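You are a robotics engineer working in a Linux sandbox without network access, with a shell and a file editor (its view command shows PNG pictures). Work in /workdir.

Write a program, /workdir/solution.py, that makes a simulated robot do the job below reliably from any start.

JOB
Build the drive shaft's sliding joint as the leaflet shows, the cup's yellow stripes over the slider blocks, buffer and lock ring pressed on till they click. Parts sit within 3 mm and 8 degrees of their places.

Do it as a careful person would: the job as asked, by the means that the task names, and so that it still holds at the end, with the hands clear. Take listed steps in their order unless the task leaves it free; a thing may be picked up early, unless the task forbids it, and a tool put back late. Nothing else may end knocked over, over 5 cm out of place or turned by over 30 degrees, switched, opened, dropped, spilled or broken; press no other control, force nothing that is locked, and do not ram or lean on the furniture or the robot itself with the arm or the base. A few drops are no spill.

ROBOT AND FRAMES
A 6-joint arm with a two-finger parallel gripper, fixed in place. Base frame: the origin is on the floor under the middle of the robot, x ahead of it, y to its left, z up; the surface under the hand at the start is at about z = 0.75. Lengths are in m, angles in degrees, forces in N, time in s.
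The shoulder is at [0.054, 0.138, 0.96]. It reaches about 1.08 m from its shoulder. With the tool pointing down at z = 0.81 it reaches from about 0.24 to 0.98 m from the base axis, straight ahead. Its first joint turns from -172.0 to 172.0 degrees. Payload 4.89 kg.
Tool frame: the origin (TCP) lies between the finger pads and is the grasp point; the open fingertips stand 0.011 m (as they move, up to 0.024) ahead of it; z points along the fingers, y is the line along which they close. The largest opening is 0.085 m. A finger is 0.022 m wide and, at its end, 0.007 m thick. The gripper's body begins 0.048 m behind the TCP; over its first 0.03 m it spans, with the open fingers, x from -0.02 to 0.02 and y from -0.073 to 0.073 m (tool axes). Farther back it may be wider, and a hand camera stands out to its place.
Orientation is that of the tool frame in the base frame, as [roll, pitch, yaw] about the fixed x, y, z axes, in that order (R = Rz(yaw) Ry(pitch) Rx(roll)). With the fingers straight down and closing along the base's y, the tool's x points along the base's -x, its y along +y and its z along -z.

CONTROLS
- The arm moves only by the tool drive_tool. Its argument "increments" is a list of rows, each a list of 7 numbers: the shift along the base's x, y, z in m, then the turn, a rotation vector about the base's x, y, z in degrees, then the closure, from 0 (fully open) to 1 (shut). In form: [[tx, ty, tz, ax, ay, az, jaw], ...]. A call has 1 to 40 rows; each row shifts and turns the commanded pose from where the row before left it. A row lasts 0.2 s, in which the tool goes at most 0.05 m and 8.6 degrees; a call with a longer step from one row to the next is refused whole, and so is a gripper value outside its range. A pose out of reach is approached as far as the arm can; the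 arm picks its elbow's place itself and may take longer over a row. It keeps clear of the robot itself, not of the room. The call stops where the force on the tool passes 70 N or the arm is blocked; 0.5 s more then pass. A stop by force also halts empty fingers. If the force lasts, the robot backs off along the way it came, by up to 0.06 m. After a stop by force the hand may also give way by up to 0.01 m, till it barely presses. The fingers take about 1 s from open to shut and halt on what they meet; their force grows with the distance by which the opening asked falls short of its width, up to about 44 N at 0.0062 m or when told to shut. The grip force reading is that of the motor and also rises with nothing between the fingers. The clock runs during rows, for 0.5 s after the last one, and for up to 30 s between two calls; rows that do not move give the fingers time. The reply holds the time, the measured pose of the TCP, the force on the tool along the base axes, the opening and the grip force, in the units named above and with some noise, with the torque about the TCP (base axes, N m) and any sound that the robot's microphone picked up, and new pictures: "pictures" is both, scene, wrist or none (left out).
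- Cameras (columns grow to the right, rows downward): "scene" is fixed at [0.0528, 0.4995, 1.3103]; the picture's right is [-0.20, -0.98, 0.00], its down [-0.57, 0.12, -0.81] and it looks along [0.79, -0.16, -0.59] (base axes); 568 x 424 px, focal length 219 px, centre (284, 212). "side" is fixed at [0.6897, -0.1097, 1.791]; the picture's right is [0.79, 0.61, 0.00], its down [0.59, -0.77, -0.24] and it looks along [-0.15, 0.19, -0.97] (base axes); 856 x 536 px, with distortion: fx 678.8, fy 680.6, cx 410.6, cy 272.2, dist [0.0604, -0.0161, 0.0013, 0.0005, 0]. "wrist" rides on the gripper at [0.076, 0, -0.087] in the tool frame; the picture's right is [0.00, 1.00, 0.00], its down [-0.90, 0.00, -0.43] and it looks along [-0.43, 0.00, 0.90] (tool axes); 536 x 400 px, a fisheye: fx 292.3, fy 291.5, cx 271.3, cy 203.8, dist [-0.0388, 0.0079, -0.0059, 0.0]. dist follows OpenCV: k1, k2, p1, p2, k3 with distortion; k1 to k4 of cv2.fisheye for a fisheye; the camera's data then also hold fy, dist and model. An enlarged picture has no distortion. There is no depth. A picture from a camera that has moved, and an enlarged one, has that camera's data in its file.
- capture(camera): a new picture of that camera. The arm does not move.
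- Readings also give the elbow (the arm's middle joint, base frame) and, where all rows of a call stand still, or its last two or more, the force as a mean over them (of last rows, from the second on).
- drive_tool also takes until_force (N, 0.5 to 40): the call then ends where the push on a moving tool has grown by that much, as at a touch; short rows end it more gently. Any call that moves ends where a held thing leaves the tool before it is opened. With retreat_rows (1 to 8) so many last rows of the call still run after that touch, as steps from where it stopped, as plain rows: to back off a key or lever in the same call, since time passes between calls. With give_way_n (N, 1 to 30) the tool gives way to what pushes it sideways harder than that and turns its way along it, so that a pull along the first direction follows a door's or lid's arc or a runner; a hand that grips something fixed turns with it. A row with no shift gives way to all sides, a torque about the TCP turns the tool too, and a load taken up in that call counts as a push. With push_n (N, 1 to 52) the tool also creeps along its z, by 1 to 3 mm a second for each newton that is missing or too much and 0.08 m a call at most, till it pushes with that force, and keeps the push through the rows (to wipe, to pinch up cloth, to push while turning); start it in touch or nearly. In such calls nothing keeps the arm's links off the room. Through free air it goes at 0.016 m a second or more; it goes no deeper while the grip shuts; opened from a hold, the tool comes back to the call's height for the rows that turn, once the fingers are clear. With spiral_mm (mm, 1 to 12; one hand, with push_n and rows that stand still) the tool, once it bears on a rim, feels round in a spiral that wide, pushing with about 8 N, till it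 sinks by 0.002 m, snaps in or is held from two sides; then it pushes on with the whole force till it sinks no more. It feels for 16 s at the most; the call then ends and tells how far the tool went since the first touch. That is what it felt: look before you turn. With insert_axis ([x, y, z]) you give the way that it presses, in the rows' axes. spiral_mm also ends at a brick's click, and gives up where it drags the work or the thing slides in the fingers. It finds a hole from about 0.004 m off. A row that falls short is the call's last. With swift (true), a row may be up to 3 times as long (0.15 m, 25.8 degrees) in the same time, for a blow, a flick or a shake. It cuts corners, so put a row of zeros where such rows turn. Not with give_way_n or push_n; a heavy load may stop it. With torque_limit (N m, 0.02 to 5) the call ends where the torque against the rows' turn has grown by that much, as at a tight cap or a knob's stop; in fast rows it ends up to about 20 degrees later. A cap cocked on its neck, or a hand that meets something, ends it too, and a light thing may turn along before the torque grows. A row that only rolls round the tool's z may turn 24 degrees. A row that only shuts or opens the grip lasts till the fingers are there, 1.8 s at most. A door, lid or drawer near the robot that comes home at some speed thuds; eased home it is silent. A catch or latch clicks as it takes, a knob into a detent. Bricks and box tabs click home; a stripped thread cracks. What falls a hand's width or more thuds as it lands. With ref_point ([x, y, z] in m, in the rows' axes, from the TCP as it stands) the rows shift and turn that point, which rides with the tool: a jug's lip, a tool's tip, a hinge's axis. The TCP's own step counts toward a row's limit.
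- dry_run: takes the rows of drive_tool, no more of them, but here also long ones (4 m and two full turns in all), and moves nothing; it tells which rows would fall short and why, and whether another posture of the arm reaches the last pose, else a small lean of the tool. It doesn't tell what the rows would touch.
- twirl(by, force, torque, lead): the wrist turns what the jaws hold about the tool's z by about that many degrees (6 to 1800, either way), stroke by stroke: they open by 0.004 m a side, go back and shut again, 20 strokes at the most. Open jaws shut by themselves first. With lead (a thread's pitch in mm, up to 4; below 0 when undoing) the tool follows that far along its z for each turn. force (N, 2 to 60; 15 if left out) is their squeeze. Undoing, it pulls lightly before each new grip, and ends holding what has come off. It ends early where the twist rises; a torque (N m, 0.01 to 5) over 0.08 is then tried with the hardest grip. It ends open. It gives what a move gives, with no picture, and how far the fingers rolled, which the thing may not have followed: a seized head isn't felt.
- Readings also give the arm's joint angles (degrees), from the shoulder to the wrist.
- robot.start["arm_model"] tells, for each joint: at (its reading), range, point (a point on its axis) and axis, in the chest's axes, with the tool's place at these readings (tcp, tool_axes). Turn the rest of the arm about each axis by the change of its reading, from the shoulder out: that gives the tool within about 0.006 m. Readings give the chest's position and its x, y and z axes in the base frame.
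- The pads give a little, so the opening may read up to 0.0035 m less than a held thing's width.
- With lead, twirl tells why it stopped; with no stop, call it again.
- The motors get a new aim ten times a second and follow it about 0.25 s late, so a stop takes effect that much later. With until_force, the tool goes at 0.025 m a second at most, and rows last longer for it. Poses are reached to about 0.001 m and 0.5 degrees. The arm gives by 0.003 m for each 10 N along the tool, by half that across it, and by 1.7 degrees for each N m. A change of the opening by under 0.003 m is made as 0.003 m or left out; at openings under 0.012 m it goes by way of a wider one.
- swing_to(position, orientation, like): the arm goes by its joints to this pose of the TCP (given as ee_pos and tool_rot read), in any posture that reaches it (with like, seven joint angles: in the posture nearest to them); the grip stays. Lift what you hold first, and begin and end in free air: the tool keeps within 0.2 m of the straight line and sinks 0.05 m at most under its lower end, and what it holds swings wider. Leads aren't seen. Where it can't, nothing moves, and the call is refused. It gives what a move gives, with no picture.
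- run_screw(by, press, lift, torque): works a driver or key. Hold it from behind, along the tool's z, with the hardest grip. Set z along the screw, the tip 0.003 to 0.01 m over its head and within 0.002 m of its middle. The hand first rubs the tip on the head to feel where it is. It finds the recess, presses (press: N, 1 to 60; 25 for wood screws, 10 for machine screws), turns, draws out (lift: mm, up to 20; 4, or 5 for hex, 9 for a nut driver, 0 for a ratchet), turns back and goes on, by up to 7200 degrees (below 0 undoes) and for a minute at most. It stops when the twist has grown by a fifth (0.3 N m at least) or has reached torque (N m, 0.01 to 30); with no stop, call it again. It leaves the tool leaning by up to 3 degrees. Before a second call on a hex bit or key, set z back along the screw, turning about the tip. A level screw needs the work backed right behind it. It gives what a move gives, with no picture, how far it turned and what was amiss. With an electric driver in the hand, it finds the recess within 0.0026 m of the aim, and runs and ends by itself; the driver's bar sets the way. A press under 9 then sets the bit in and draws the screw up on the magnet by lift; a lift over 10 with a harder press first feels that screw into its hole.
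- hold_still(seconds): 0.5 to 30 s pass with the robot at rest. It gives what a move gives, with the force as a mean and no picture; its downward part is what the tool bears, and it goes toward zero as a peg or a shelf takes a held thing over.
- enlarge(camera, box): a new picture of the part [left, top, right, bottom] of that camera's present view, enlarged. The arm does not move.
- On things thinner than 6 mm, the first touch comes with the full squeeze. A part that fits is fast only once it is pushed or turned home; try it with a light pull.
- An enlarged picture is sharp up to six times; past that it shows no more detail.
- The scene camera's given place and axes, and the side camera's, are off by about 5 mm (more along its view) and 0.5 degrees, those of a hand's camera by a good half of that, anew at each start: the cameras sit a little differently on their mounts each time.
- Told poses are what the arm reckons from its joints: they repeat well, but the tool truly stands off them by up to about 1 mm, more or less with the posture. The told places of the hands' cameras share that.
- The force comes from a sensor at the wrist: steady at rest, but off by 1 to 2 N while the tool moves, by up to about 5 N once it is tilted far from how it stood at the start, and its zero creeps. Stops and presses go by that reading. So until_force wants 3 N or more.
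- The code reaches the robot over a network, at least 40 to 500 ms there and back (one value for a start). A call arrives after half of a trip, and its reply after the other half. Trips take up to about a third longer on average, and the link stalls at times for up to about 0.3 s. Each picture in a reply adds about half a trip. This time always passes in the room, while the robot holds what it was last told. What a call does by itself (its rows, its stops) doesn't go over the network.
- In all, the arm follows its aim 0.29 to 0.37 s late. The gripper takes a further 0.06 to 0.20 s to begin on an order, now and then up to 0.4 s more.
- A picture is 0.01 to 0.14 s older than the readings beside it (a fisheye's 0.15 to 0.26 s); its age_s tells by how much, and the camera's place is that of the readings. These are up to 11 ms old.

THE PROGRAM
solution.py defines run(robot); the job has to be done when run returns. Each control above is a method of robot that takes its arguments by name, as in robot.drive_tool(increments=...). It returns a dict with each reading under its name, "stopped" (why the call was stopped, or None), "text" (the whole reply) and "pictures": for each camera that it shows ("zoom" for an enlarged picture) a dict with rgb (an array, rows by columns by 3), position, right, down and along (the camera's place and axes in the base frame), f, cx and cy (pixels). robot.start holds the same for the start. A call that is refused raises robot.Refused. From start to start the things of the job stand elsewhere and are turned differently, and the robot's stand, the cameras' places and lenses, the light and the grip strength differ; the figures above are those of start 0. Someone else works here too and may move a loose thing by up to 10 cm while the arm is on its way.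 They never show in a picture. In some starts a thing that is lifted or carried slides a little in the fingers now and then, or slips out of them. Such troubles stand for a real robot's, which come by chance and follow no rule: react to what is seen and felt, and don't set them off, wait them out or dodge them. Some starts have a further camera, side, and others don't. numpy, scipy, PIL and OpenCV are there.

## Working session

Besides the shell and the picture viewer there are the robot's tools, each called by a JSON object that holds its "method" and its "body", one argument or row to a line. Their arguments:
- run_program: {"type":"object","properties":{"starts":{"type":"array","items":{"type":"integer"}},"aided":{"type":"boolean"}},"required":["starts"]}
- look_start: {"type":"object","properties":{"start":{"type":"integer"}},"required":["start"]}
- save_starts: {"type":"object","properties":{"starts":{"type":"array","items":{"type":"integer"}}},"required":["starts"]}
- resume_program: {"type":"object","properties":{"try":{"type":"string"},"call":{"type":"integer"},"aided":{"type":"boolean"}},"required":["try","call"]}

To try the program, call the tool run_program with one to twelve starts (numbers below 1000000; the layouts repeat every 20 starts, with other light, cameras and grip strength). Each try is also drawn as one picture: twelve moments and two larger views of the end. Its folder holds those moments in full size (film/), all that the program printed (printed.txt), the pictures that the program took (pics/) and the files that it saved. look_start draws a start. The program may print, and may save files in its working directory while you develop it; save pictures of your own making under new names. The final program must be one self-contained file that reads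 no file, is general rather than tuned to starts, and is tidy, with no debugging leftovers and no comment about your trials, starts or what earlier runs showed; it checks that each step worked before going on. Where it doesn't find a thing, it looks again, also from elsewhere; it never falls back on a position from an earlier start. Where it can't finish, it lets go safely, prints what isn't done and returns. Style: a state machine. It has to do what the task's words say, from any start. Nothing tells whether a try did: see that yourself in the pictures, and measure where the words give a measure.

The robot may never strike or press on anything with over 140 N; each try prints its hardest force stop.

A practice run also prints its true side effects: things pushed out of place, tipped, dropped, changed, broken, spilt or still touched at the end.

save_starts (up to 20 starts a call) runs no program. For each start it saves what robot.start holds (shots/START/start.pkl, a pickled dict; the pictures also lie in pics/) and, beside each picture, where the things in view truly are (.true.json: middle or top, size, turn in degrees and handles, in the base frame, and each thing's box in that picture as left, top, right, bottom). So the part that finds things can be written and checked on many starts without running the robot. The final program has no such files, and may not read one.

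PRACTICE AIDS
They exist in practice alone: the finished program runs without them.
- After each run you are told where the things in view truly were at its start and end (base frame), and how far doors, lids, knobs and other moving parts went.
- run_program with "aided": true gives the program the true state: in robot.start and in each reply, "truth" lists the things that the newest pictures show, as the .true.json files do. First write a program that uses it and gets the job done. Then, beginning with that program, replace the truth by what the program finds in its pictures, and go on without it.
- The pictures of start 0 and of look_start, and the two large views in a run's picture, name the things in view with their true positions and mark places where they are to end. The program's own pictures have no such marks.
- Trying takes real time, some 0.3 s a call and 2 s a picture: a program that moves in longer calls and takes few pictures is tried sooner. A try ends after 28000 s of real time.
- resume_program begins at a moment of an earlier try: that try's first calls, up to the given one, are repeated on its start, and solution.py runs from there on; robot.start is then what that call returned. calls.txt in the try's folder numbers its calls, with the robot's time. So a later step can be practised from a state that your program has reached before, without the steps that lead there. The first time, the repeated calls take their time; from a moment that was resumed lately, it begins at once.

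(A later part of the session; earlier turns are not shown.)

```bash
cd /workdir && cat src/a_core.py && cat build.sh && cat dev/dbg.py
```

```text
"""Builds the drive shaft's sliding joint as its leaflet shows.

Order: boot, cross pin, two slider blocks, buffer, cup, band, bearing, lock ring.
The hand camera is calibrated on the fixture. Every part is found by its colour, measured by
fitting its edges, measured again in the hand, fitted by feel, and checked in a picture.
Lengths are in metres and angles in radians unless a name says otherwise.
"""
import functools
import itertools
import math

import cv2
import numpy as np
from scipy.ndimage import maximum_filter1d
from scipy.spatial.transform import Rotation

MM = 1e-3
DEG = math.pi / 180
EX, EY, EZ = np.eye(3)

# The hand, in the tool frame.
TOOL_DOWN = np.diag([-1.0, 1.0, -1.0])
CAMERA_AT = np.array([76.5, 0.0, -86.6]) * MM
CAMERA_AXES = np.array([[0, 1, 0], [-0.9023, 0, -0.4311], [-0.4311, 0, 0.9023]]).T
FULL_OPENING = 85 * MM
PAD_HALF_WIDTH = 11 * MM
FINGER_THICKNESS = 7 * MM


class Setback(Exception):
    """A step did not go as planned; it may be tried again."""


class Impasse(Exception):
    """The job cannot be finished."""


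# ---------------------------------------------------------------- geometry

def turn(vector):
    return cv2.Rodrigues(np.asarray(vector, float))[0]


def turn_vector(matrix):
    return Rotation.from_matrix(matrix).as_rotvec()


def unit(vector):
    return vector / (np.linalg.norm(vector, axis=-1, keepdims=True) + 1e-12)


def wrap(angle, period=2 * math.pi):
    return (angle + period / 2) % period - period / 2


def heading(vector):
    return math.atan2(vector[1], vector[0])


def level(angle):
    """The horizontal unit vector with this heading."""
    return np.array([math.cos(angle), math.sin(angle), 0.0])


def angle_between(a, b):
    return math.atan2(np.linalg.norm(np.cross(a, b)), np.dot(a, b))


def align(a, b):
    """The least rotation that takes direction a to direction b."""
    return turn(unit(np.cross(a, b)) * angle_between(a, b))


class Pose:
    """A place p and axes R."""

    def __init__(self, p=(0, 0, 0), R=None):
        self.p = np.array(p, float)
        self.R = np.eye(3) if R is None else np.array(R, float)

    def __matmul__(self, other):
        return Pose(self.out(other.p), self.R @ other.R)

    def inverse(self):
        return Pose(-self.p @ self.R, self.R.T)

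    def out(self, points):
        return np.asarray(points) @ self.R.T + self.p

    def into(self, points):
        return (np.asarray(points) - self.p) @ self.R

    def shifted(self, by):
        return Pose(self.p + by, self.R)

    def turned(self, vector, about=None):
        about = self.p if about is None else about
        return Pose(about + turn(vector) @ (self.p - about), turn(vector) @ self.R)


def hand_axes(yaw, pitch=0.0):
    """Fingers down, the camera looking towards yaw; pitch swings the fingers that way."""
    return turn(EZ * yaw) @ turn(-EY * pitch) @ TOOL_DOWN


def hand_yaw(axes):
    return heading(np.cross(axes[:, 1], EZ))


def hand_pitch(axes):
    return math.atan2(-axes[2, 0], -axes[2, 2])


def tip_reach(opening):
    """How far the fingertips stand ahead of the TCP."""
    return MM * np.interp(opening / MM, [0, 10, 20, 28, 42, 52, 60, 70, 85],
                          [24.0, 24.4, 24.1, 23.6, 22.3, 20.6, 18.9, 16.3, 11.0])


# ---------------------------------------------------------------- the arm

class Arm:
    """Moves the tool and keeps track of its commanded and its measured pose."""

    def __init__(self, robot):
        self.robot = robot
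        self.jaw = 0.0
        self.clicks = 0
        self._read(robot.start)
        self.aim = Pose(self.pose.p, self.pose.R)
        model = robot.start["arm_model"]
        points = np.array(model["point"]) + robot.start["chest position"]
        self.pivot = points[0]
        self.side_offset = np.dot(points[5] - points[0], model["axis"][1])
        self.hand_length = points[5][2] - self.pose.p[2]
        self.wrist_length = np.linalg.norm(points[6][:2] - points[5][:2])
        self.stretch = sum(np.linalg.norm(np.cross(points[k + 1] - points[k], model["axis"][1]))
                           for k in (2, 3))

    def _read(self, reply):
        self.reply = reply
        axes = Rotation.from_euler("xyz", reply["tool_rot"], degrees=True).as_matrix()
        self.pose = Pose(reply["ee_pos"], axes)
        self.force = np.array(reply.get("mean force", reply["ft_force"]))
        self.opening = reply["gripper_width"]
        heard = reply["text"].partition("heard:")[2].partition("\n")[0]
        self.clicks += "snap" in heard or "click" in heard

    @property
    def asked(self):
        """The opening that the fingers were last told to take."""
        return FULL_OPENING * (1 - self.jaw)

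    @property
    def gripping(self):
        return self.opening > 3 * MM and self.reply["gripper_force"] > 1.5

    def _base_turn(self, wrist):
        offset = wrist[:2] - self.pivot[:2]
        return heading(offset) - math.asin(min(1, self.side_offset / np.linalg.norm(offset)))

    def _wrist_yaw(self, pose):
        """The hand's yaw, unwrapped so that it lies within the last joint's range."""
        base = self._wrist(pose)[0]
        return base + wrap(hand_yaw(pose.R) - base)

    def _wrist(self, pose):
        """The heading of the arm's plane, and the middles of the wrist's outer and inner joint."""
        outer = pose.p - self.hand_length * pose.R[:, 2]
        base = self._base_turn(outer)
        return base, outer, outer - self.wrist_length * unit(np.cross(pose.R[:, 2], level(base + math.pi / 2)))

    def wrist_points(self, pose):
        """Points under the wrist and the end of the forearm."""
        base, outer, inner = self._wrist(pose)
        joints = np.array([outer, inner, inner - self.side_offset * level(base + math.pi / 2)])
        return (joints[:, None] + 60 * MM * np.array([EX, -EX, EY, -EY, -EZ / 2]) - 30 * MM * EZ).reshape(-1, 3)

    def reach_margin(self, pose):
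        """By how much the arm could stretch beyond this pose; below zero it is out of reach."""
        base, outer, inner = self._wrist(pose)
        if angle_between(outer - inner, -pose.R[:, 0]) > 160 * DEG:
            return -1.0
        span = math.hypot(np.dot(inner - self.pivot, level(base)), inner[2] - self.pivot[2])
        return min(self.stretch - 10 * MM - span, span - 0.09)

    def outward(self, point):
        """The heading from the arm's foot to a point."""
        return heading(point - self.pivot)

    def within_reach(self, pose):
        """The pose, moved towards or away from the arm's foot as far as it needs to be."""
        way = level(self.outward(pose.p)) * (-1 if np.linalg.norm((pose.p - self.pivot)[:2]) > 0.55 else 1)
        for shift in np.arange(0, 0.35, 0.01):
            if self.reach_margin(pose.shifted(way * shift)) > 0:
                return pose.shifted(way * shift)
        return pose

    def drive(self, poses, settle=0, **options):
        """One row for each pose. Tells whether the call was stopped."""
        rows, last = [], self.aim
        for pose in poses:
            rows.append([*(pose.p - last.p), *(turn_vector(pose.R @ last.R.T) / DEG), self.jaw])
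            last = pose
        rows += [[0.0] * 6 + [self.jaw]] * settle
        rows = np.array(rows, float).tolist()
        for first in range(0, len(rows), 40):
            self._read(self.robot.drive_tool(increments=rows[first:first + 40], **options))
            if self.reply["stopped"]:
                kept = np.allclose(last.R, self.aim.R, atol=1e-6)
                self.aim = Pose(self.pose.p, last.R if kept else self.pose.R)
                return True
        self.aim = last
        return False

    def line(self, start, goal, step=40 * MM, swing=8 * DEG):
        """Poses from start to goal, turning the way that the last joint allows."""
        yaw0, yaw1 = self._wrist_yaw(start), self._wrist_yaw(goal)
        lean0 = turn(-EZ * yaw0) @ start.R
        lean = turn_vector(turn(-EZ * yaw1) @ goal.R @ lean0.T)
        count = max(1, math.ceil(np.linalg.norm(goal.p - start.p) / step - 1e-6),
                    math.ceil(math.hypot(yaw1 - yaw0, np.linalg.norm(lean)) / swing))
        return [Pose(start.p + t * (goal.p - start.p),
                     turn(EZ * (yaw0 + t * (yaw1 - yaw0))) @ turn(t * lean) @ lean0)
                for t in np.arange(1, count + 1) / count]

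    def move(self, *goals, step=40 * MM):
        """A move through free air, with a short dwell at each corner."""
        way = [self.aim]
        for goal in goals:
            way += self.line(way[-1], goal, step) + [goal]
        self.follow(way[1:], step)

    def follow(self, way, step):
        """Goes through free air along poses of which each is turned but little from the last."""
        poses = [self.aim]
        for pose in way:
            count = max(1, math.ceil(np.linalg.norm(pose.p - poses[-1].p) / step - 1e-6))
            poses += [Pose(place, pose.R) for place in np.linspace(poses[-1].p, pose.p, count + 1)[1:]]
        if self.drive(poses[1:], settle=3):
            raise Setback("the arm was stopped: " + self.reply["stopped"])
        if np.linalg.norm(turn_vector(self.pose.R @ self.aim.R.T)) > 1.0 * DEG:
            self.aim = Pose(self.aim.p, self.pose.R)
        if np.abs(self.pose.p - self.aim.p).max() > 1.5 * MM:
            self.aim = Pose(self.pose.p, self.aim.R)

    def place(self, goal, point=np.zeros(3)):
        """A short move that brings a point of the tool frame as near to its goal as the arm can."""
        self.move(goal, step=20 * MM)
        for _ in range(3):
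            error = (goal.out(point) - self.pose.out(point)) / MM
            steps = np.where(np.abs(error) > 0.56, np.round(error), 0) * MM
            if not steps.any():
                break
            self.shift(steps)

    def trim(self, point, goal, way):
        """Brings a point under the tool to its goal, along one way more closely than steps of 1 mm would.

        What whole millimetres leave over is made up by leaning the tool half a degree.
        """
        for _ in range(6):
            lever = self.pose.R @ point
            error = goal - self.pose.p - lever
            if abs(np.dot(error, way)) < 0.25 * MM and np.abs(error).max() < 0.65 * MM:
                break
            whole = np.round(error / MM) * MM
            lean = np.cross(lever, way) * np.dot(error - whole, way) / np.dot(lever, lever)
            self.drive([self.aim.shifted(whole).turned(np.round(2 * lean / DEG) * DEG / 2)], settle=3)

    def shift(self, by, step=20 * MM):
        """A straight move, also in touch with things. Tells whether it was stopped."""
        return self.drive(self.line(self.aim, self.aim.shifted(by), step), settle=3)

    def feel(self, by, force, step=2 * MM):
        """A straight move that ends at a touch. Tells whether it touched."""
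        return self.drive(self.line(self.aim, self.aim.shifted(by), step), until_force=force)

    def grip(self, opening):
        """Drives the fingers to this opening, also where a soft part's giving way halts them."""
        self.jaw = float(np.clip(1 - opening / FULL_OPENING, 0, 1))
        if self.drive([], settle=3):
            self.drive([], settle=3)

    def rest(self):
        """Stands still; gives the mean force."""
        self._read(self.robot.hold_still(seconds=0.5))
        return self.force

#!/bin/bash
cd /workdir
if [ "$1" = final ]; then cat src/*.py > solution.py; else cat src/*.py dev/dbg.py $1 > solution.py; fi
python3 -m py_compile solution.py && python3 -m pyflakes solution.py 2>/dev/null | grep -v redefin
true

# ---- development tail
import pickle as _pk, time as _time, traceback as _tb
np.set_printoptions(precision=1,suppress=True,linewidth=220)
_L=open('log.txt','w'); _N=[0]; _J=[None]; _CALLS=[0]; _T=[None]
def log(*a):
    print('[%d]'%_CALLS[0],*a,file=_L,flush=True)
def overlay(view,items,name):
    im=view.rgb.copy()
    for shape,pose,screens in items:
        e=visible_edges(view,shape,pose,screens)
        for u in view.project(pose.out(e[:,0]))-0.5: cv2.circle(im,(int(u[0]*16),int(u[1]*16)),16,(255,0,255),-1,cv2.LINE_AA,4)
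    _N[0]+=1; fn='o%03d_%s'%(_N[0],name)
    cv2.imwrite(fn+'.jpg',im[...,::-1],[1,85]); return fn
def shape_name(s):
    s=getattr(s,'shape',s)
    return next((k for k,v in globals().items() if v is s),'x').lower()
def near_truth(name,p):
    c=[t for t in (_T[0] or []) if name in t['name'].split()[-1]]
    if not c: return ''
    t=min(c,key=lambda t:np.linalg.norm(np.array(t['centre'])-p))
    return 'err %s yaw %d tilt %d'%(np.round((p-np.array(t['centre']))*1000,1).tolist(),t['yaw'],t['tilt'])
_fit_pose=fit_pose
def fit_pose(views,shape,guesses,spread,axes=np.eye(3),search=0.0,screens=()):
    import sys
    pose,q=_fit_pose(views,shape,guesses,spread,axes,search,screens)
    who=sys._getframe(1).f_code.co_name; n=shape_name(shape)
    fn=overlay(views[0],[(shape,pose,screens)],n+'_'+who[:4])
    v=views[0]
    _pk.dump(dict(jpg=cv2.imencode('.jpg',v.rgb,[1,95])[1],view={k:((x.p,x.R) if isinstance(x,Pose) else x) for k,x in v.__dict__.items() if k not in('rgb','tone','edge_maps')},pose=(pose.p,pose.R),q=q,truth=_T[0],opening=_J[0].arm.opening),open(fn+'.pkl','wb'))
    log(' fit',fn,'q %.2f'%q,'p',pose.out(shape.middle)*1000,'moved',(pose.p-guesses[0].p)@axes*1000,'rot',turn_vector(pose.R@guesses[0].R.T)@axes/DEG,near_truth(n,pose.out(shape.middle)))
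    return pose,q
class Counted:
    def __init__(s,r): s._r=r
    def __getattr__(s,k):
        f=getattr(s._r,k)
        if not callable(f) or k=='Refused': return f
        def g(*a,**kw):
            import sys
            _CALLS[0]+=1
            r=f(*a,**kw)
            if 'truth' in r: _T[0]=r['truth']
            if k in('drive_tool','hold_still'):
                fr=sys._getframe(1); names=[]
                while fr and fr.f_code.co_name not in('run','w') and len(names)<5: names.append(fr.f_code.co_name); fr=fr.f_back
                extra=[l for l in r['text'].split('\n') if l.split(':')[0] not in('time_s','ee_pos','tool_rot','ft_force','torque','gripper_width','gripper_force','joint angles','elbow','chest position','chest axes','mean force',"joints allow a turn about the tool's z of")]
                j=_J[0]; p=np.array(r['ee_pos']); p=j.fixture.into(p) if j and j.fixture is not None else p
                log('  .','<'.join(n for n in names if n!='drive'),p*1000,r['tool_rot'],'F',np.array(r.get('mean force',r['ft_force'])),'w%.1f g%.0f'%(r['gripper_width']*1000,r['gripper_force']),('!! '+' | '.join(extra)[:110]) if extra else '')
            return r
        return g
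def _plain(o):
    d={}
    for k,v in o.__dict__.items():
        if isinstance(v,Pose): d[k]=('P',v.p,v.R)
        elif v is None or isinstance(v,(int,float,bool,np.ndarray,np.floating,np.integer,np.bool_)): d[k]=('V',v)
    return d
def _unplain(o,d,only=None):
    for k,v in d.items():
        if (only is None or k in only): setattr(o,k,Pose(v[1],v[2]) if v[0]=='P' else v[1])
def _save(j,name):
    import zlib
    b=j.bench
    d=dict(rp=j.grasp and j.grasp.release_pitch,gw=j.grasp and j.grasp.width,gd=j.grasp and j.grasp.detour,state=name,job=_plain(j),parts=[_plain(p) for p in j.parts],todo=[j.parts.index(p) for p in j.todo],mount=j.eye.mount,arm=_plain(j.arm),
           bench=b and {k:v for k,v in _plain(b).items() if k!='grid'})
    open('s%03d_%s.st'%(_CALLS[0],name),'wb').write(zlib.compress(_pk.dumps(d)))
def resumed(robot):
    import zlib,base64
    r=robot.capture(camera='wrist'); robot.start['pictures']=r['pictures']
    j=_J[0]=Job(Counted(robot))
    if 'SAVED' not in globals(): return j,None
    d=_pk.loads(zlib.decompress(base64.b64decode(SAVED)))
    _unplain(j,d['job']); j.grasp=j.grasp and Grasp(j.grasp.p,j.grasp.R,d.get('gw') or j.parts[d['todo'][0]].width,d['rp'],d.get('gd',False)); _unplain(j.arm,d['arm'],('aim','jaw','pivot','side_offset','hand_length','wrist_length','stretch')); j.eye.mount=d['mount']
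    for p,x in zip(j.parts,d['parts']): _unplain(p,x,('pose','fallen','holder','steady','last_place'))
    j.todo=[j.parts[k] for k in d['todo']]
    for p in j.parts:
        if p not in j.todo: p.pose=j.home_of(p)
    if d['bench']: j.bench=Bench(j.fixture,j.parts); _unplain(j.bench,d['bench'])
    _CALLS[0]=CALL0+1
    return j,getattr(j,d['state'])
def _wrap(name):
    f=getattr(Job,name)
    def w(self):
        _save(self,name)
        log('STATE',name,self.todo[0].name if self.todo else '','t%d'%self.arm.reply['time_s'],'cpu%d'%_time.process_time())
        try: return f(self)
        except Exception as e:
            log('TROUBLE',type(e).__name__,e)
            if not isinstance(e,(Setback,Impasse)): log(_tb.format_exc())
            raise
        finally:
            if name=='calibrate': log('F',self.fixture.p*1000,'%.2f'%(self.yaw()/DEG),'mount',self.eye.mount*1000)
            if name=='take_stock' and self.bench is not None: cv2.imwrite('map.png',np.clip(np.sqrt(self.bench.heights()/.27)*255,0,255).astype(np.uint8))
            if name in('check','hang_block','line_up','seat_cup') and _T[0] and self.fixture is not None:
                log('TRUTH',[(t['name'].split()[-1],np.round(self.fixture.into(t['centre'])*1000).astype(int).tolist(),t['yaw'],t['tilt']) for t in _T[0] if np.linalg.norm(self.fixture.into(t['centre'])[:2])<.04])
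    setattr(Job,name,w)
for _n in STATES if 'STATES' in globals() else 'find_fixture calibrate take_stock locate approach pick set_down seat_part press_home insert_pin ready_pin hang_block close_up line_up seat_cup check recover look_at_shaft give_up finish'.split():
    if hasattr(Job,_n): _wrap(_n)
_mb=Job.measure_blocks
def _mb2(self):
    p,r=_mb(self); log('NOTE blocks',p[1]*1000,p[-1]*1000,'rolls %.1f %.1f'%(r[1]/DEG,r[-1]/DEG),'line %.1f'%(heading(p[1]-p[-1])/DEG)); return p,r
Job.measure_blocks=_mb2
def run(robot):
    if 'SAVED' in globals():
        j,state=resumed(robot); j.run(state)
    else:
        j=_J[0]=Job(Counted(robot)); j.run(j.find_fixture)
```

```bash
cd /workdir && sed -n 300,500p src/e_job.py
```

```text
        """Has the pin stand well out of the shaft on the next block's side, and notes how far."""
        side, home = self.sides[self.part], self.home_of(self.pin)
        for _ in range(3):
            pose = self.find_on_shaft(self.pin, [home.shifted(self.fixture.R[:, 1] * k * MM) for k in (-6, 0, 6)])
            if pose is not None and side * self.fixture.into(pose.p)[1] > -2 * MM:
                self.pin_offset = self.fixture.into(pose.p)[1]
                return self.approach
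            self.pinch_pin(43 * MM, 3.5 * MM if side == 1 else -MM)
        raise Setback("the cross pin does not stand out of the shaft")

    def hang_block(self):
        """Hooks the tilted block over the pin's end, rights it and slides it on.

        The pin is loose in the shaft. Pressed sideways it binds there, so it stays where it is.
        """
        arm, side = self.arm, self.sides[self.part]
        out, across = side * self.fixture.R[:, 1], self.fixture.R[:, 0]
        upright, lean = lying(heading(-out)), np.cross(out, EZ) * 22 * DEG
        end = PIN_HALF + side * self.pin_offset

        def tool(distance, up, tilt):
            lip = self.fixture.out(EZ * (HOLE_HEIGHT + 4.5 * MM + up)) + out * distance
            return Pose(lip, turn(tilt) @ upright) @ Pose(-BLOCK_LIP) @ self.held.inverse()

        self.travel(Pose(self.fixture.out(EZ * (SPIGOT_TOP + 15 * MM)), upright) @ self.held.inverse())
        self.measure_held()
        self.touch_down(16 * MM)
        gap = self.fixture.into(self.carried().p)[2] - self.part.width / 2 - SPIGOT_TOP
        self.held = self.held.shifted(-arm.pose.R.T @ EZ * gap)
        arm.shift(EZ * 6 * MM)
        self.measure_held(fresh=True)
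        lip, unloaded_upright = self.held.out(BLOCK_LIP), arm.force
        arm.move(tool(end + 8 * MM, 30 * MM, 0 * lean), tool(end + 6 * MM, 2 * MM, lean), step=15 * MM)
        arm.place(tool(end + 2 * MM, 1.5 * MM, lean), lip)
        self.unloaded, self.pin_offset = arm.force, None
        arm.shift(-out * 6 * MM, step=2 * MM)
        arm.shift(-EZ * 2 * MM, step=1 * MM)
        hooked = self.bear(-EZ, 2.8, 4)
        arm.drive([arm.aim.turned(-lean * k / 6, arm.aim.out(lip)) for k in range(1, 7)], settle=3)
        self.unloaded = unloaded_upright
        arm.shift(across * 2 * MM + EZ * MM, step=2 * MM)
        self.bear(EZ, -1, 4)
        if not hooked or not self.bear(across, 2.2, 3):
            self.back_off(out * 12 * MM)
            raise Setback(f"the {self.part.name} missed the pin")
        arm.shift(-out * (np.dot(arm.pose.out(lip) - self.fixture.p, out) - SHAFT_RADIUS + MM), step=1 * MM)
        self.let_go(30 * MM)
        return self.close_up

    def close_up(self):
        """Pushes the pin and the blocks up to their places; a first block leaves more pin for the second."""
        self.pinch_pin(*((43 * MM, -MM) if self.sides.get(self.part) == 1 else (39 * MM, 0)))
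        return self.check

    def line_up(self):
        """Has the blocks stand square and close to the shaft, and notes the line on which they lie."""
        places, rolls = self.measure_blocks()
        for _ in range(2):
            rolled = {side: roll for side, roll in rolls.items() if abs(roll) > 3 * DEG}
            if not rolled and max(abs(place[1]) for place in places.values()) < 17.2 * MM:
                break
            for side, roll in rolled.items():
                self.square_block(side, roll)
            self.pinch_pin(39 * MM, 0)
            places, rolls = self.measure_blocks()
        self.block_line = self.yaw(90 + np.clip(heading(places[1] - places[-1]) / DEG - 90, -2.5, 2.5))
        return self.approach

    def seat_cup(self):
        """Feels for the shaft's middle with the cup's bore, then lowers the cup's slot over the blocks."""
        arm, seat = self.arm, self.seats[self.cup]
        self.travel(self.upright_over(seat.entry + 12 * MM))
        self.measure_held()
        foot = self.held.p
        arm.place(self.upright_over(seat.entry + 4 * MM), foot)
        if self.lower(foot, OVER_BLOCKS + 3 * MM, 3) < OVER_BLOCKS + 5 * MM:
            arm.place(self.upright_over(OVER_BLOCKS), foot)
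            across, touches = level(self.block_line - math.pi / 2), []
            for distance in (3 * MM, -6 * MM):
                arm.shift(across * distance, step=2 * MM)
                touches.append(np.dot(self.carried().p - self.axis, across))
            arm.shift(across * 3 * MM, step=2 * MM)
            arm.trim(foot, self.axis + EZ * OVER_BLOCKS + across * np.mean(touches), across)
            arm.shift(-EZ * 4 * MM, step=1 * MM)
            if self.lower(foot, seat.home - 2 * MM, 4, self.unloaded) < seat.caught:
                self.let_go(CUP.top + 10 * MM)
                return self.check
        self.block_line = None
        self.back_off(EZ * 30 * MM)
        raise Setback("the cup would not go on")

    def check(self):
        """Looks whether the part sits in its place."""
        part = self.part
        pose = self.find_on_shaft(part, [self.home_of(part)])
        if pose is None or not self.is_home(pose):
            raise Setback(f"the {part.name} is not in its place")
        if part is self.cup:
            self.axis = np.array([*pose.out(EZ * CUP.top)[:2], self.bench.table])
        part.pose = self.home_of(part)
        self.todo.pop(0)
        self.setbacks, self.misses, self.grasps_tried = 0, 0, []
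        return self.locate if self.todo else self.finish

    # ---- states: setbacks and the end

    def recover(self):
        """Gets clear and takes the step up again from wherever the part is now."""
        arm, part = self.arm, self.part
        arm.rest()
        if self.held is not None and arm.gripping:
            self.back_off(EZ * 5 * MM)
            return self.set_down
        if self.held is not None:
            part.last_place, part.fallen, self.held = self.carried().p, True, None
        arm.grip(max(arm.opening, self.grasp.width if self.grasp else 0) + 8 * MM)
        self.back_off(EZ * 50 * MM)
        if self.bench is None:
            return self.find_fixture
        near_shaft = part.last_place is not None and np.linalg.norm((part.last_place - self.axis)[:2]) < 45 * MM
        return self.look_at_shaft if part.pose is None and near_shaft else self.locate

    def look_at_shaft(self):
        """Goes on with a part that has stayed on the shaft, at its place or short of it."""
        part, home, seat = self.part, self.home_of(self.part), self.seats.get(self.part)
        way = EZ if seat else self.fixture.R[:, 1] * self.sides.get(part, 1)
        distances = np.arange(0, seat.entry - seat.home if seat else 22 * MM, 7 * MM)
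        pose = self.find_on_shaft(part, [home.shifted(way * distance) for distance in distances])
        if pose is None:
            part.fallen = True
            return self.locate
        if not seat or seat.press:
            return self.press_home if seat else self.close_up
        if self.is_home(pose):
            return self.check
        part.pose, part.steady, self.block_line = pose, False, None
        self.grasp = self.best_grasp()
        self.hover()
        return self.pick

    def give_up(self):
        """Sets down what is held, gets clear and tells what is left to do."""
        try:
            if self.held is not None and self.arm.gripping:
                self.set_down()
            self.back_off(EZ * 80 * MM)
        except (Setback, Impasse, self.arm.robot.Refused):
            pass
        print(f"Stopped: {self.problem}. Not fitted: {', '.join(part.name for part in self.todo)}.")

    def finish(self):
        self.back_off(EZ * 60 * MM)
        print("The sliding joint is assembled.")

    # ---- looking at the bench

    def yaw(self, degrees=0):
        """A heading, given in the fixture's frame."""
        return heading(self.fixture.R[:, 0]) + degrees * DEG

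    def overlook(self, place):
        """An overview with the camera high above this place."""
        axes = hand_axes(self.yaw())
        camera = np.array([*place[:2], self.bench.table + 0.42])
        self.open_to(FULL_OPENING)
        self.travel(self.arm.within_reach(Pose(camera - axes @ CAMERA_AT, axes)))
        return Overview(self.eye.whole())

    def survey(self, shift=0.0):
        self.overviews = [self.overlook(self.fixture.out([x - shift / 2, way * (y + shift), 0]))
                          for x, way in [(-0.24, 1), (-0.06, -1), (0.12, 1)] for y in (-0.32, 0, 0.32)]
        self.bench.carve(self.overviews)
        for part in self.todo:
            if part.pose is not None:
                self.bench.account_for(part)

    def search(self, part, overviews):
        """Looks closely at the likeliest places of a part till one of them proves right."""
        arm, bench = self.arm, self.bench
        hints = [(score, place) for overview in overviews for score, place, _ in overview.spot(
            part.mark, bench.table, overview.view.camera.p + 0.1 * self.fixture.R[:, 0], 0.3)]
        if part.last_place is not None:
            last = np.array([*part.last_place[:2], bench.table + part.mark.height])
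            hints = [(score / (1 + np.linalg.norm(place - last) / 0.15), place) for score, place in hints]
            hints.append((0.15, last))
        ruled_out, looks = [other.middle for other in self.todo if other.pose is not None], 0
        for _, place in sorted(hints, key=lambda hint: -hint[0]):
            if (looks == 6 or any(np.linalg.norm((place - other)[:2]) < 14 * MM for other in ruled_out)
                    or np.linalg.norm((place - self.axis)[:2]) < 35 * MM or bench.at(bench.from_edge, place) < 0.09):
                continue
            looks += 1
            ruled_out.append(place)
            self.travel(arm.within_reach(viewpoint(place, arm.outward(place), 0, 0.33, 4 * DEG)))
            if self.examine(part, place, (26 if part.fallen else 16) * MM):
                return

    def fingers(self, view):
        return [(Fingers(self.arm.opening), view.tool)]

    def examine(self, part, place, search):
        """Fits the ways in which a part may rest to an enlarged picture. Tells whether it is there."""
```

```bash
cd /workdir && cat src/d_parts.py src/c_find.py
```

```text
# ---------------------------------------------------------------- the parts and the bench

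TIP_CLEARANCE, FINGER_ROOM = 0.6 * MM, 10 * MM
HOLDER_RADIUS, HOLDER_HEIGHT = 26 * MM, 12.5 * MM
LEVELS = np.array([0, 10, 20, 35, 50, 65, 80, 100, 130, 160, 200, 240, 270]) * MM


class Grasp(Pose):
    """A tool pose on a part that is this wide there, and the hand's pitch at which it would be set down.

    A detour is a grasp that only serves to carry the part to where there is more room.
    """

    def __init__(self, p, axes, width, release_pitch, detour=False):
        super().__init__(p, axes)
        self.width, self.release_pitch, self.detour = width, release_pitch, detour


def plain_grasp(point, yaw, pitch, width, tips, detour=False):
    """The grasp above point with the fingertips' lowest corners at height tips."""
    axes = hand_axes(yaw, pitch)
    along = np.clip(pitch / (35 * DEG) * PAD_HALF_WIDTH, -9 * MM, 9 * MM)
    height = tips + (PAD_HALF_WIDTH - abs(along)) * abs(math.sin(pitch))
    return Grasp([point[0], point[1], height] - axes @ [along, 0, tip_reach(width)], axes, width, pitch, detour)


def lying(angle):
    """Axes with z level, pointing along this heading, and y up."""
    return np.stack([level(angle + math.pi / 2), EZ, level(angle)], 1)


class Part:
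    """A round part that stands on the bench as it will sit on the shaft. Sizes in millimetres.

    tips: how far above its foot the fingertips grip it. stand: the height of its holder, if any.
    falls: the tilts at which it may lie after a fall. waist: where along its axis it is then gripped.
    """
    attitude = 0.0

    def __init__(self, name, shape, mark, width, tips, squeeze=10, stand=0, pitches=(0, 18, 32),
                 soft=False, falls=(14,), waist=0):
        self.name, self.shape, self.mark, self.soft = name, shape, mark, soft
        self.width, self.tips, self.squeeze = width * MM, tips * MM, squeeze * MM
        self.stand, self.waist = stand * MM, waist * MM
        self.pitches, self.falls = np.array(pitches) * DEG, np.array(falls) * DEG
        self.pose = self.last_place = self.holder = None
        self.fallen, self.steady = False, True

    @property
    def middle(self):
        return self.pose.out(self.shape.middle)

    @property
    def corners(self):
        return self.pose.out(self.shape.corners)

    @property
    def askew(self):
        """How far it is tilted from the attitude in which it is taken to be fitted."""
        return abs(angle_between(self.pose.R[:, 2], EZ) - self.attitude)

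    def resting(self, place, floor, tilt):
        """Its poses with this tilt, its middle over place, on a floor at that height."""
        if math.sin(tilt) > 0.01:
            angles = np.arange(0, 180 if tilt == self.attitude else 360, 4)
        else:
            angles = [0] if isinstance(self.shape, Round) else np.arange(0, 90, 6)
        poses = []
        for angle in angles:
            axes = turn(EZ * angle * DEG) @ turn(EY * tilt)
            height = floor - (self.shape.corners @ axes[2]).min()
            poses.append(Pose([*(place - axes @ self.shape.middle)[:2], height], axes))
        return poses

    def seen(self, view, pose):
        self.pose = pose

    def yaws(self):
        return np.arange(0, 360, 10) * DEG

    def grasps(self):
        """The grasps from which it can be fitted or, if it leans or has fallen over, put right."""
        axis = self.pose.R[:, 2]
        if self.askew > 50 * DEG:
            return self.righting_grasps([heading(-axis)] if self.askew < 120 * DEG else self.shape.sides)
        point, yaws = self.pose.p, self.yaws()
        if self.askew > 6 * DEG:
            point, yaws = point + 7 * MM * level(heading(axis)), heading(axis) + np.array([0, math.pi])
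        return [plain_grasp(point, yaw, pitch, self.width, point[2] + self.tips)
                for pitch in self.pitches for yaw in yaws]

    def righting_grasps(self, undersides):
        """Grasps after which a swing of the hand brings the side that has this heading down.

        The fingers go as deep as they can while they stay off the bench before and after the swing.
        """
        swing = min(self.askew, 90 * DEG)
        waist, grasps = self.pose.out(EZ * self.waist), []
        pitches = np.array([30 * DEG, 30 * DEG - swing])
        for underside in undersides:
            downs = np.array([-EZ, level(underside) * math.sin(swing) - EZ * math.cos(swing)])
            rooms = ((self.corners - waist) @ downs.T).max(0) - TIP_CLEARANCE
            for yaw, (first, second) in [(underside, pitches), (underside + math.pi, pitches[::-1])]:
                sines, cosines = np.sin([first, second]), np.cos([first, second])
                depths = np.minimum(12 * MM * cosines, rooms - PAD_HALF_WIDTH * np.abs(sines))
                along, deep = np.linalg.solve(np.stack([sines, cosines], 1), depths)
                axes = hand_axes(yaw, first)
                place = waist + axes @ [along, 0, deep - tip_reach(self.width)]
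                grasps.append(Grasp(place, axes, self.width, second))
        return grasps

    def detours(self):
        """Grasps from any side on which the fingers find a hold, its ends included."""
        axis, waist = self.pose.R[:, 2], self.pose.out(EZ * self.waist)
        length = self.shape.top - self.shape.bottom
        if abs(axis[2]) > 0.99:
            holds = [(waist, heading(self.pose.R[:, 0]) + angle, self.width) for angle in self.shape.sides]
        else:
            holds = [(waist, heading(axis) + angle, self.width) for angle in (0, math.pi)]
        if abs(axis[2]) < 0.1 and length + FINGER_ROOM < FULL_OPENING:
            holds += [(self.middle, heading(axis) + angle, length) for angle in (-math.pi / 2, math.pi / 2)]
        tips = max(self.corners[:, 2].min() + TIP_CLEARANCE, waist[2] - 8 * MM)
        return [plain_grasp(point, yaw, pitch * DEG, width, tips, detour=True)
                for point, yaw, width in holds for pitch in (0, 18, 32)]

    def centred(self, tool, axes):
        """Its pose in the tool frame, with these axes, once the fingers have shut and centred it."""
        held = tool.inverse() @ Pose(self.pose.p, axes)
        held.p[1] -= held.out(self.shape.middle)[1]
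        return held

    def in_fingers(self, tool):
        return self.centred(tool, turn(EZ * hand_yaw(tool.R)))

    def gripped_shape(self, opening):
        return Oval(self.shape, min(1.0, opening / self.width)) if self.soft else self.shape


class Cup(Part):
    """The cup; its x axis runs through the yellow stripes."""

    @staticmethod
    def stripe(view, pose):
        """The angle about the cup's axis at which a stripe shows, or None."""
        angles = np.arange(0, 360, 0.5) * DEG
        normals = np.stack([np.cos(angles), np.sin(angles), 0 * angles], 1)
        points = normals[:, None] * CUP.radius + np.linspace(20, 38, 8)[:, None] * MM * EZ
        facing = (unit(pose.into(view.camera.p) - points) * normals[:, None]).sum(2) > 0.08
        red, green, blue = np.moveaxis(view.sample(view.rgb, view.project(pose.out(points))) + 1.0, -1, 0)
        yellow = (np.minimum(red, 1.2 * green) - blue) / (red + green + blue + 30) > 0.17
        striped = (yellow & facing).mean(1) > 0.6
        return np.angle(np.exp(2j * angles[striped]).sum()) / 2 if striped.sum() > 14 else None

    def seen(self, view, pose):
        angle = self.stripe(view, pose)
        if angle is None:
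            angle = heading(pose.into(view.camera.p)) + math.pi / 2
        self.pose = pose @ Pose(R=turn(EZ * angle))

    def yaws(self):
        return heading(self.pose.R[:, 0]) + (np.arange(-20, 21, 10) + [[0], [180]]).ravel() * DEG

    def in_fingers(self, tool):
        return self.centred(tool, self.pose.R)


class Lying(Part):
    """A part that is gripped with its axis level, sticking out ahead of the fingers' middle."""
    attitude = math.pi / 2

    def __init__(self, *details, ahead, **more):
        super().__init__(*details, **more)
        self.ahead = ahead * MM

    def grasps(self):
        if self.askew > 50 * DEG:
            return self.righting_grasps(heading(self.pose.R[:, 0]) + self.shape.sides)
        grasps = []
        for way in (self.pose.R[:, 2], -self.pose.R[:, 2]):
            end = self.pose.p - way * max(0.0, self.ahead - 8 * MM)
            tips = end[2] - self.width / 2 + self.tips
            grasps.append(plain_grasp(self.pose.p - way * self.ahead, heading(way), 0, self.width, tips))
        return grasps

    def in_fingers(self, tool):
        return self.centred(tool, tool.R @ TOOL_DOWN.T @ lying(0))


@functools.lru_cache(maxsize=32)
def hand_points(opening):
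    """Points on the outside of the fingers, the gripper and the camera, in the tool frame."""
    tip, half, points = tip_reach(opening), opening / 2, []
    for z, x, y in [(tip, 11, half), (tip, 11, half + 7 * MM), (tip - 12 * MM, 11, half + 9 * MM),
                    (tip - 20 * MM, 14, half + 16 * MM), (tip - 40 * MM, 20, half + 26 * MM),
                    (tip - 55 * MM, 20, min(half + 48 * MM, 73 * MM))]:
        points += [[along, side * y, z] for along in np.linspace(-x, x, 5) * MM for side in (-1, 1)]
    for z, radius, x in [(-70, 26, 76), (-95, 30, 76), *((z, 46, 0) for z in range(-78, -230, -25))]:
        points += [(radius * level(angle) + [x, 0, z]) * MM for angle in np.arange(0, 360, 20) * DEG]
    return np.array(points)


class Bench:
    """A map of how high things stand on the bench."""
    cell, reach = 3 * MM, 0.66

    def __init__(self, fixture, parts):
        self.fixture, self.parts, self.table = fixture, parts, fixture.p[2]
        self.corner = fixture.p[:2] - self.reach
        steps = np.arange(0, 2 * self.reach, self.cell)
        self.grid = np.dstack([*np.meshgrid(*(self.corner[:, None] + steps)), np.full((len(steps),) * 2, self.table)])
        self.others = np.zeros(self.grid.shape[:2], np.float32)
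        self.from_edge = np.ones_like(self.others)

    def carve(self, overviews):
        """A place is free from the height at which some picture shows bare bench behind it."""
        def shown(material, points):
            return np.max([o.read(material, o.view.project(points)) for o in overviews], 0) > 0.6

        self.others[:] = 0
        taken = shown("seen", self.grid)
        for low, high in zip(LEVELS, LEVELS[1:]):
            taken[taken] = ~shown("bench", self.grid[taken] + EZ * low)
            self.others[taken] = high
        local = np.abs(self.fixture.into(self.grid))
        self.others[(local[..., :2] < PLATE.half + 8 * MM).all(2)] = 0
        self.others[(local[..., :2] < PLATE.half).all(2)] = 13 * MM
        self.others[(local[..., :2] < [40 * MM, 34 * MM]).all(2)] = 42 * MM

        bare = cv2.morphologyEx(shown("bench", self.grid).astype(np.uint8), cv2.MORPH_OPEN, np.ones((9, 9)))
        top = max(cv2.findContours(bare, cv2.RETR_EXTERNAL, cv2.CHAIN_APPROX_SIMPLE)[0], key=cv2.contourArea)
        self.from_edge = self.room(cv2.fillConvexPoly(0 * bare, cv2.convexHull(top), 1))
        self.others[(self.from_edge == 0) & (self.distance(np.zeros(2)) > 0.5)] = 0.5

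    def room(self, free):
        """How far it is from each cell to the nearest that is not free."""
        return cv2.distanceTransform(free.astype(np.uint8), cv2.DIST_L2, 5) * self.cell

    def distance(self, point):
        return np.linalg.norm(self.grid[..., :2] - point[:2], axis=2)

    def at(self, values, points):
        cells = np.clip(np.round((points[..., :2] - self.corner) / self.cell), 0, len(values) - 1).astype(int)
        return values[cells[..., 1], cells[..., 0]]

    def account_for(self, part):
        """Takes a part that has been recognised, and its holder, out of the other things."""
        reach = 0.6 * part.shape.span + 6 * MM
        if not part.fallen and part.corners[:, 2].min() > self.table + 6 * MM:
            part.holder, reach = part.middle, 40 * MM
        self.others[(self.distance(part.middle) < reach) & (self.distance(self.fixture.p) > 60 * MM)] = 0

    def heights(self, without=None):
        """The map with all known things on it, but for one part and the holder that it lies in."""
        heights = np.maximum(self.others, self.relief(self.fixture.out(SHAFT.corners)))
        for part in self.parts:
            if part.holder is not None and (part is not without or part.fallen):
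                heights = np.maximum(heights, HOLDER_HEIGHT * (self.distance(part.holder) < HOLDER_RADIUS))
            if part.pose is not None and part is not without:
                heights = np.maximum(heights, self.relief(part.corners))
        return heights.astype(np.float32)

    def relief(self, corners):
        """The map of one thing, as a stack of slices."""
        heights = np.zeros_like(self.others)
        cells = np.round((corners[:, :2] - self.corner) / self.cell).astype(np.int32)
        slices = np.linspace(corners[:, 2].min(), corners[:, 2].max(), 8)
        for low, high in zip(slices, slices[1:]):
            cv2.fillConvexPoly(heights, cv2.convexHull(cells[corners[:, 2] >= low]), high - self.table)
        return heights

    def widen(self, heights, margin):
        size = 2 * round(margin / self.cell) + 1
        wide = cv2.dilate(heights, cv2.getStructuringElement(cv2.MORPH_ELLIPSE, (size, size)))
        return wide + margin * (wide > 0)

    def depths(self, heights, points):
        """How far each point reaches down into the things on the map."""
        return self.table + self.at(heights, points) - points[:, 2]

    def clash(self, heights, points):
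        return float(np.clip(self.depths(heights, points), 0, 20 * MM).sum())

    def bare_around(self, part, place, radius):
        return not self.heights(without=part)[self.distance(place) < radius].any()

    def free_spots(self, near, radius):
        """Places with the bench bare for this radius, away from its edge and tall things, the nearest first."""
        heights = self.heights()
        free = (self.room(heights == 0) > radius) & (self.room(heights < 30 * MM) > 90 * MM) & (self.from_edge > 0.16)
        spots = self.grid[::8, ::8][free[::8, ::8]]
        return spots[np.argsort(np.linalg.norm((spots - near)[:, :2], axis=1))]

# ---------------------------------------------------------------- finding things by colour

def ramp(value, low, high):
    return np.clip((value - low) / (high - low), 0, 1)


def tint(rgb, usable):
    """Redness, blueness and brightness of each pixel, as logarithms, against the bench near it."""
    red, green, blue = np.moveaxis(np.log(cv2.GaussianBlur(rgb.astype(np.float32), (0, 0), 0.7) + 4), -1, 0)
    colour = np.dstack([red - green, blue - green, (red + green + blue) / 3])
    greenish = usable & (colour[..., 0] < -0.02) & (colour[..., 1] < -0.05) & (colour[..., 2] > 3.8)
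    usual = np.median(colour[greenish if greenish.any() else usable], 0)
    bench = usual
    for tolerance in (0.09, 0.06, 0.05):
        off = (colour - bench) / [tolerance, 1.3 * tolerance, 7 * tolerance]
        weight = (usable & (np.linalg.norm(off, axis=2) < 1)).astype(np.float32)[..., None]
        sums = cv2.GaussianBlur(np.dstack([colour * weight, weight]), (0, 0), 14)
        bench = (sums[..., :3] + 1e-3 * usual) / (sums[..., 3:] + 1e-3)
    return np.moveaxis(colour - bench, -1, 0).astype(np.float32)


def colour_maps(rgb, usable):
    """How much each pixel looks like each material, from 0 to 1."""
    red, blue, light = tint(rgb, usable)
    dark = ramp(-light, 0.6, 0.9)
    thing = np.maximum(ramp(np.hypot(red, 0.7 * blue), 0.05, 0.11), dark)
    ripple = np.abs(light - cv2.GaussianBlur(light, (0, 0), 2.0))
    maps = {
        "seen": 1.0,
        "bench": 1 - thing,
        "red": ramp(red, 0.3, 0.45) * ramp(blue, -0.15, -0.02),
        "orange": ramp(red, 0.35, 0.5) * ramp(-blue, -0.1, 0.0),
        "brass": np.maximum(ramp(red - blue, 0.15, 0.4), 0.6 * thing) * ramp(-red, -0.6, -0.45),
        "blue": ramp(blue - red, 0.08, 0.2) * ramp(blue, 0.1, 0.2),
        "black": dark,
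        "steel": ramp(red, 0.05, 0.11) * ramp(blue - red, -0.3, -0.17) * ramp(light, -0.7, -0.45),
        "thin": cv2.dilate(ramp(ripple, 0.02, 0.08), np.ones((2, 2))),
    }
    return {name: (values * usable).astype(np.float32) for name, values in maps.items()}


class Mark:
    """A patch of one material that gives a thing away: a disc, a ring or a bar.

    Sizes are in millimetres; the material has to end within gap of the patch.
    """

    def __init__(self, material, height, width, hole=0, length=0, gap=4):
        self.material, self.height, self.width = material, height * MM, width * MM
        self.hole, self.length, self.gap = hole * MM, length * MM, gap * MM

    def stencils(self, cell):
        """For each heading: the patch, its surroundings and the bench farther out."""
        count = int((math.hypot(self.width, self.length) / 2 + 26 * MM) / cell)
        y, x = np.mgrid[-count:count + 1, -count:count + 1] * cell
        for angle in np.arange(0, 180, 15 if self.length else 180) * DEG:
            if self.length:
                along = np.abs(x * math.cos(angle) + y * math.sin(angle)) - self.length / 2
                across = np.abs(y * math.cos(angle) - x * math.sin(angle)) - self.width / 2
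                beyond = np.maximum(along, across)
            else:
                beyond = np.hypot(x, y) - self.width / 2
                if self.hole:
                    beyond = np.maximum(beyond, self.hole / 2 - np.hypot(x, y))
            zones = beyond <= 0, np.abs(beyond - self.gap - 2.5 * MM) < 2.5 * MM, np.abs(beyond - 22 * MM) < 3 * MM
            yield angle, [(zone / zone.sum()).astype(np.float32) for zone in zones]


class Overview:
    """A whole picture of the bench, in which things are spotted by their marks."""
    cell = 2 * MM

    def __init__(self, view):
        self.view = view
        rows, columns = np.mgrid[:view.size[1], :view.size[0]]
        usable = np.ones(rows.shape, bool)
        if view.tool:
            corners = [[PAD_HALF_WIDTH, side * FULL_OPENING / 2, tip_reach(FULL_OPENING)] for side in (-1, 1)]
            (left, top), (right, _) = view.project(view.tool.out(corners))
            between = (columns > left + 14) & (columns < right - 14) & (rows < 0.9 * view.size[1])
            lit = np.hypot(columns - view.centre[0], rows - view.centre[1]) < 280
            usable = lit & (between | (rows < top - 8))
        self.maps = colour_maps(view.rgb, usable)

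    def read(self, material, pixels):
        columns, rows = np.moveaxis(np.clip(pixels, 0, self.view.size - 1).astype(int), -1, 0)
        return self.maps[material][rows, columns] * self.view.shows(pixels, 1)

    def spot(self, mark, table, centre, reach, count=4):
        """The likeliest places of the mark within reach of centre: (score, place, heading)."""
        steps = np.arange(-reach, reach, self.cell)
        grid = np.dstack([*np.meshgrid(centre[0] + steps, centre[1] + steps),
                          np.full((len(steps),) * 2, table + mark.height)])
        pixels = self.view.project(grid)
        image, bench = self.read(mark.material, pixels), self.read("bench", pixels)
        scores, angles = [], []
        for angle, (patch, around, far) in mark.stencils(self.cell):
            scores.append(cv2.filter2D(image, -1, patch) * (1 - cv2.filter2D(image, -1, around)) ** 2
                          * cv2.filter2D(bench, -1, far))
            angles.append(angle)
        score, best = np.max(scores, 0), np.argmax(scores, 0)
        found = []
        while len(found) < count and score.max() > 0.08:
            row, column = np.unravel_index(score.argmax(), score.shape)
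            found.append((float(score.max()), grid[row, column], angles[best[row, column]]))
            cv2.circle(score, (int(column), int(row)), int(max(16 * MM, 0.6 * mark.width) / self.cell), 0, -1)
        return found
```

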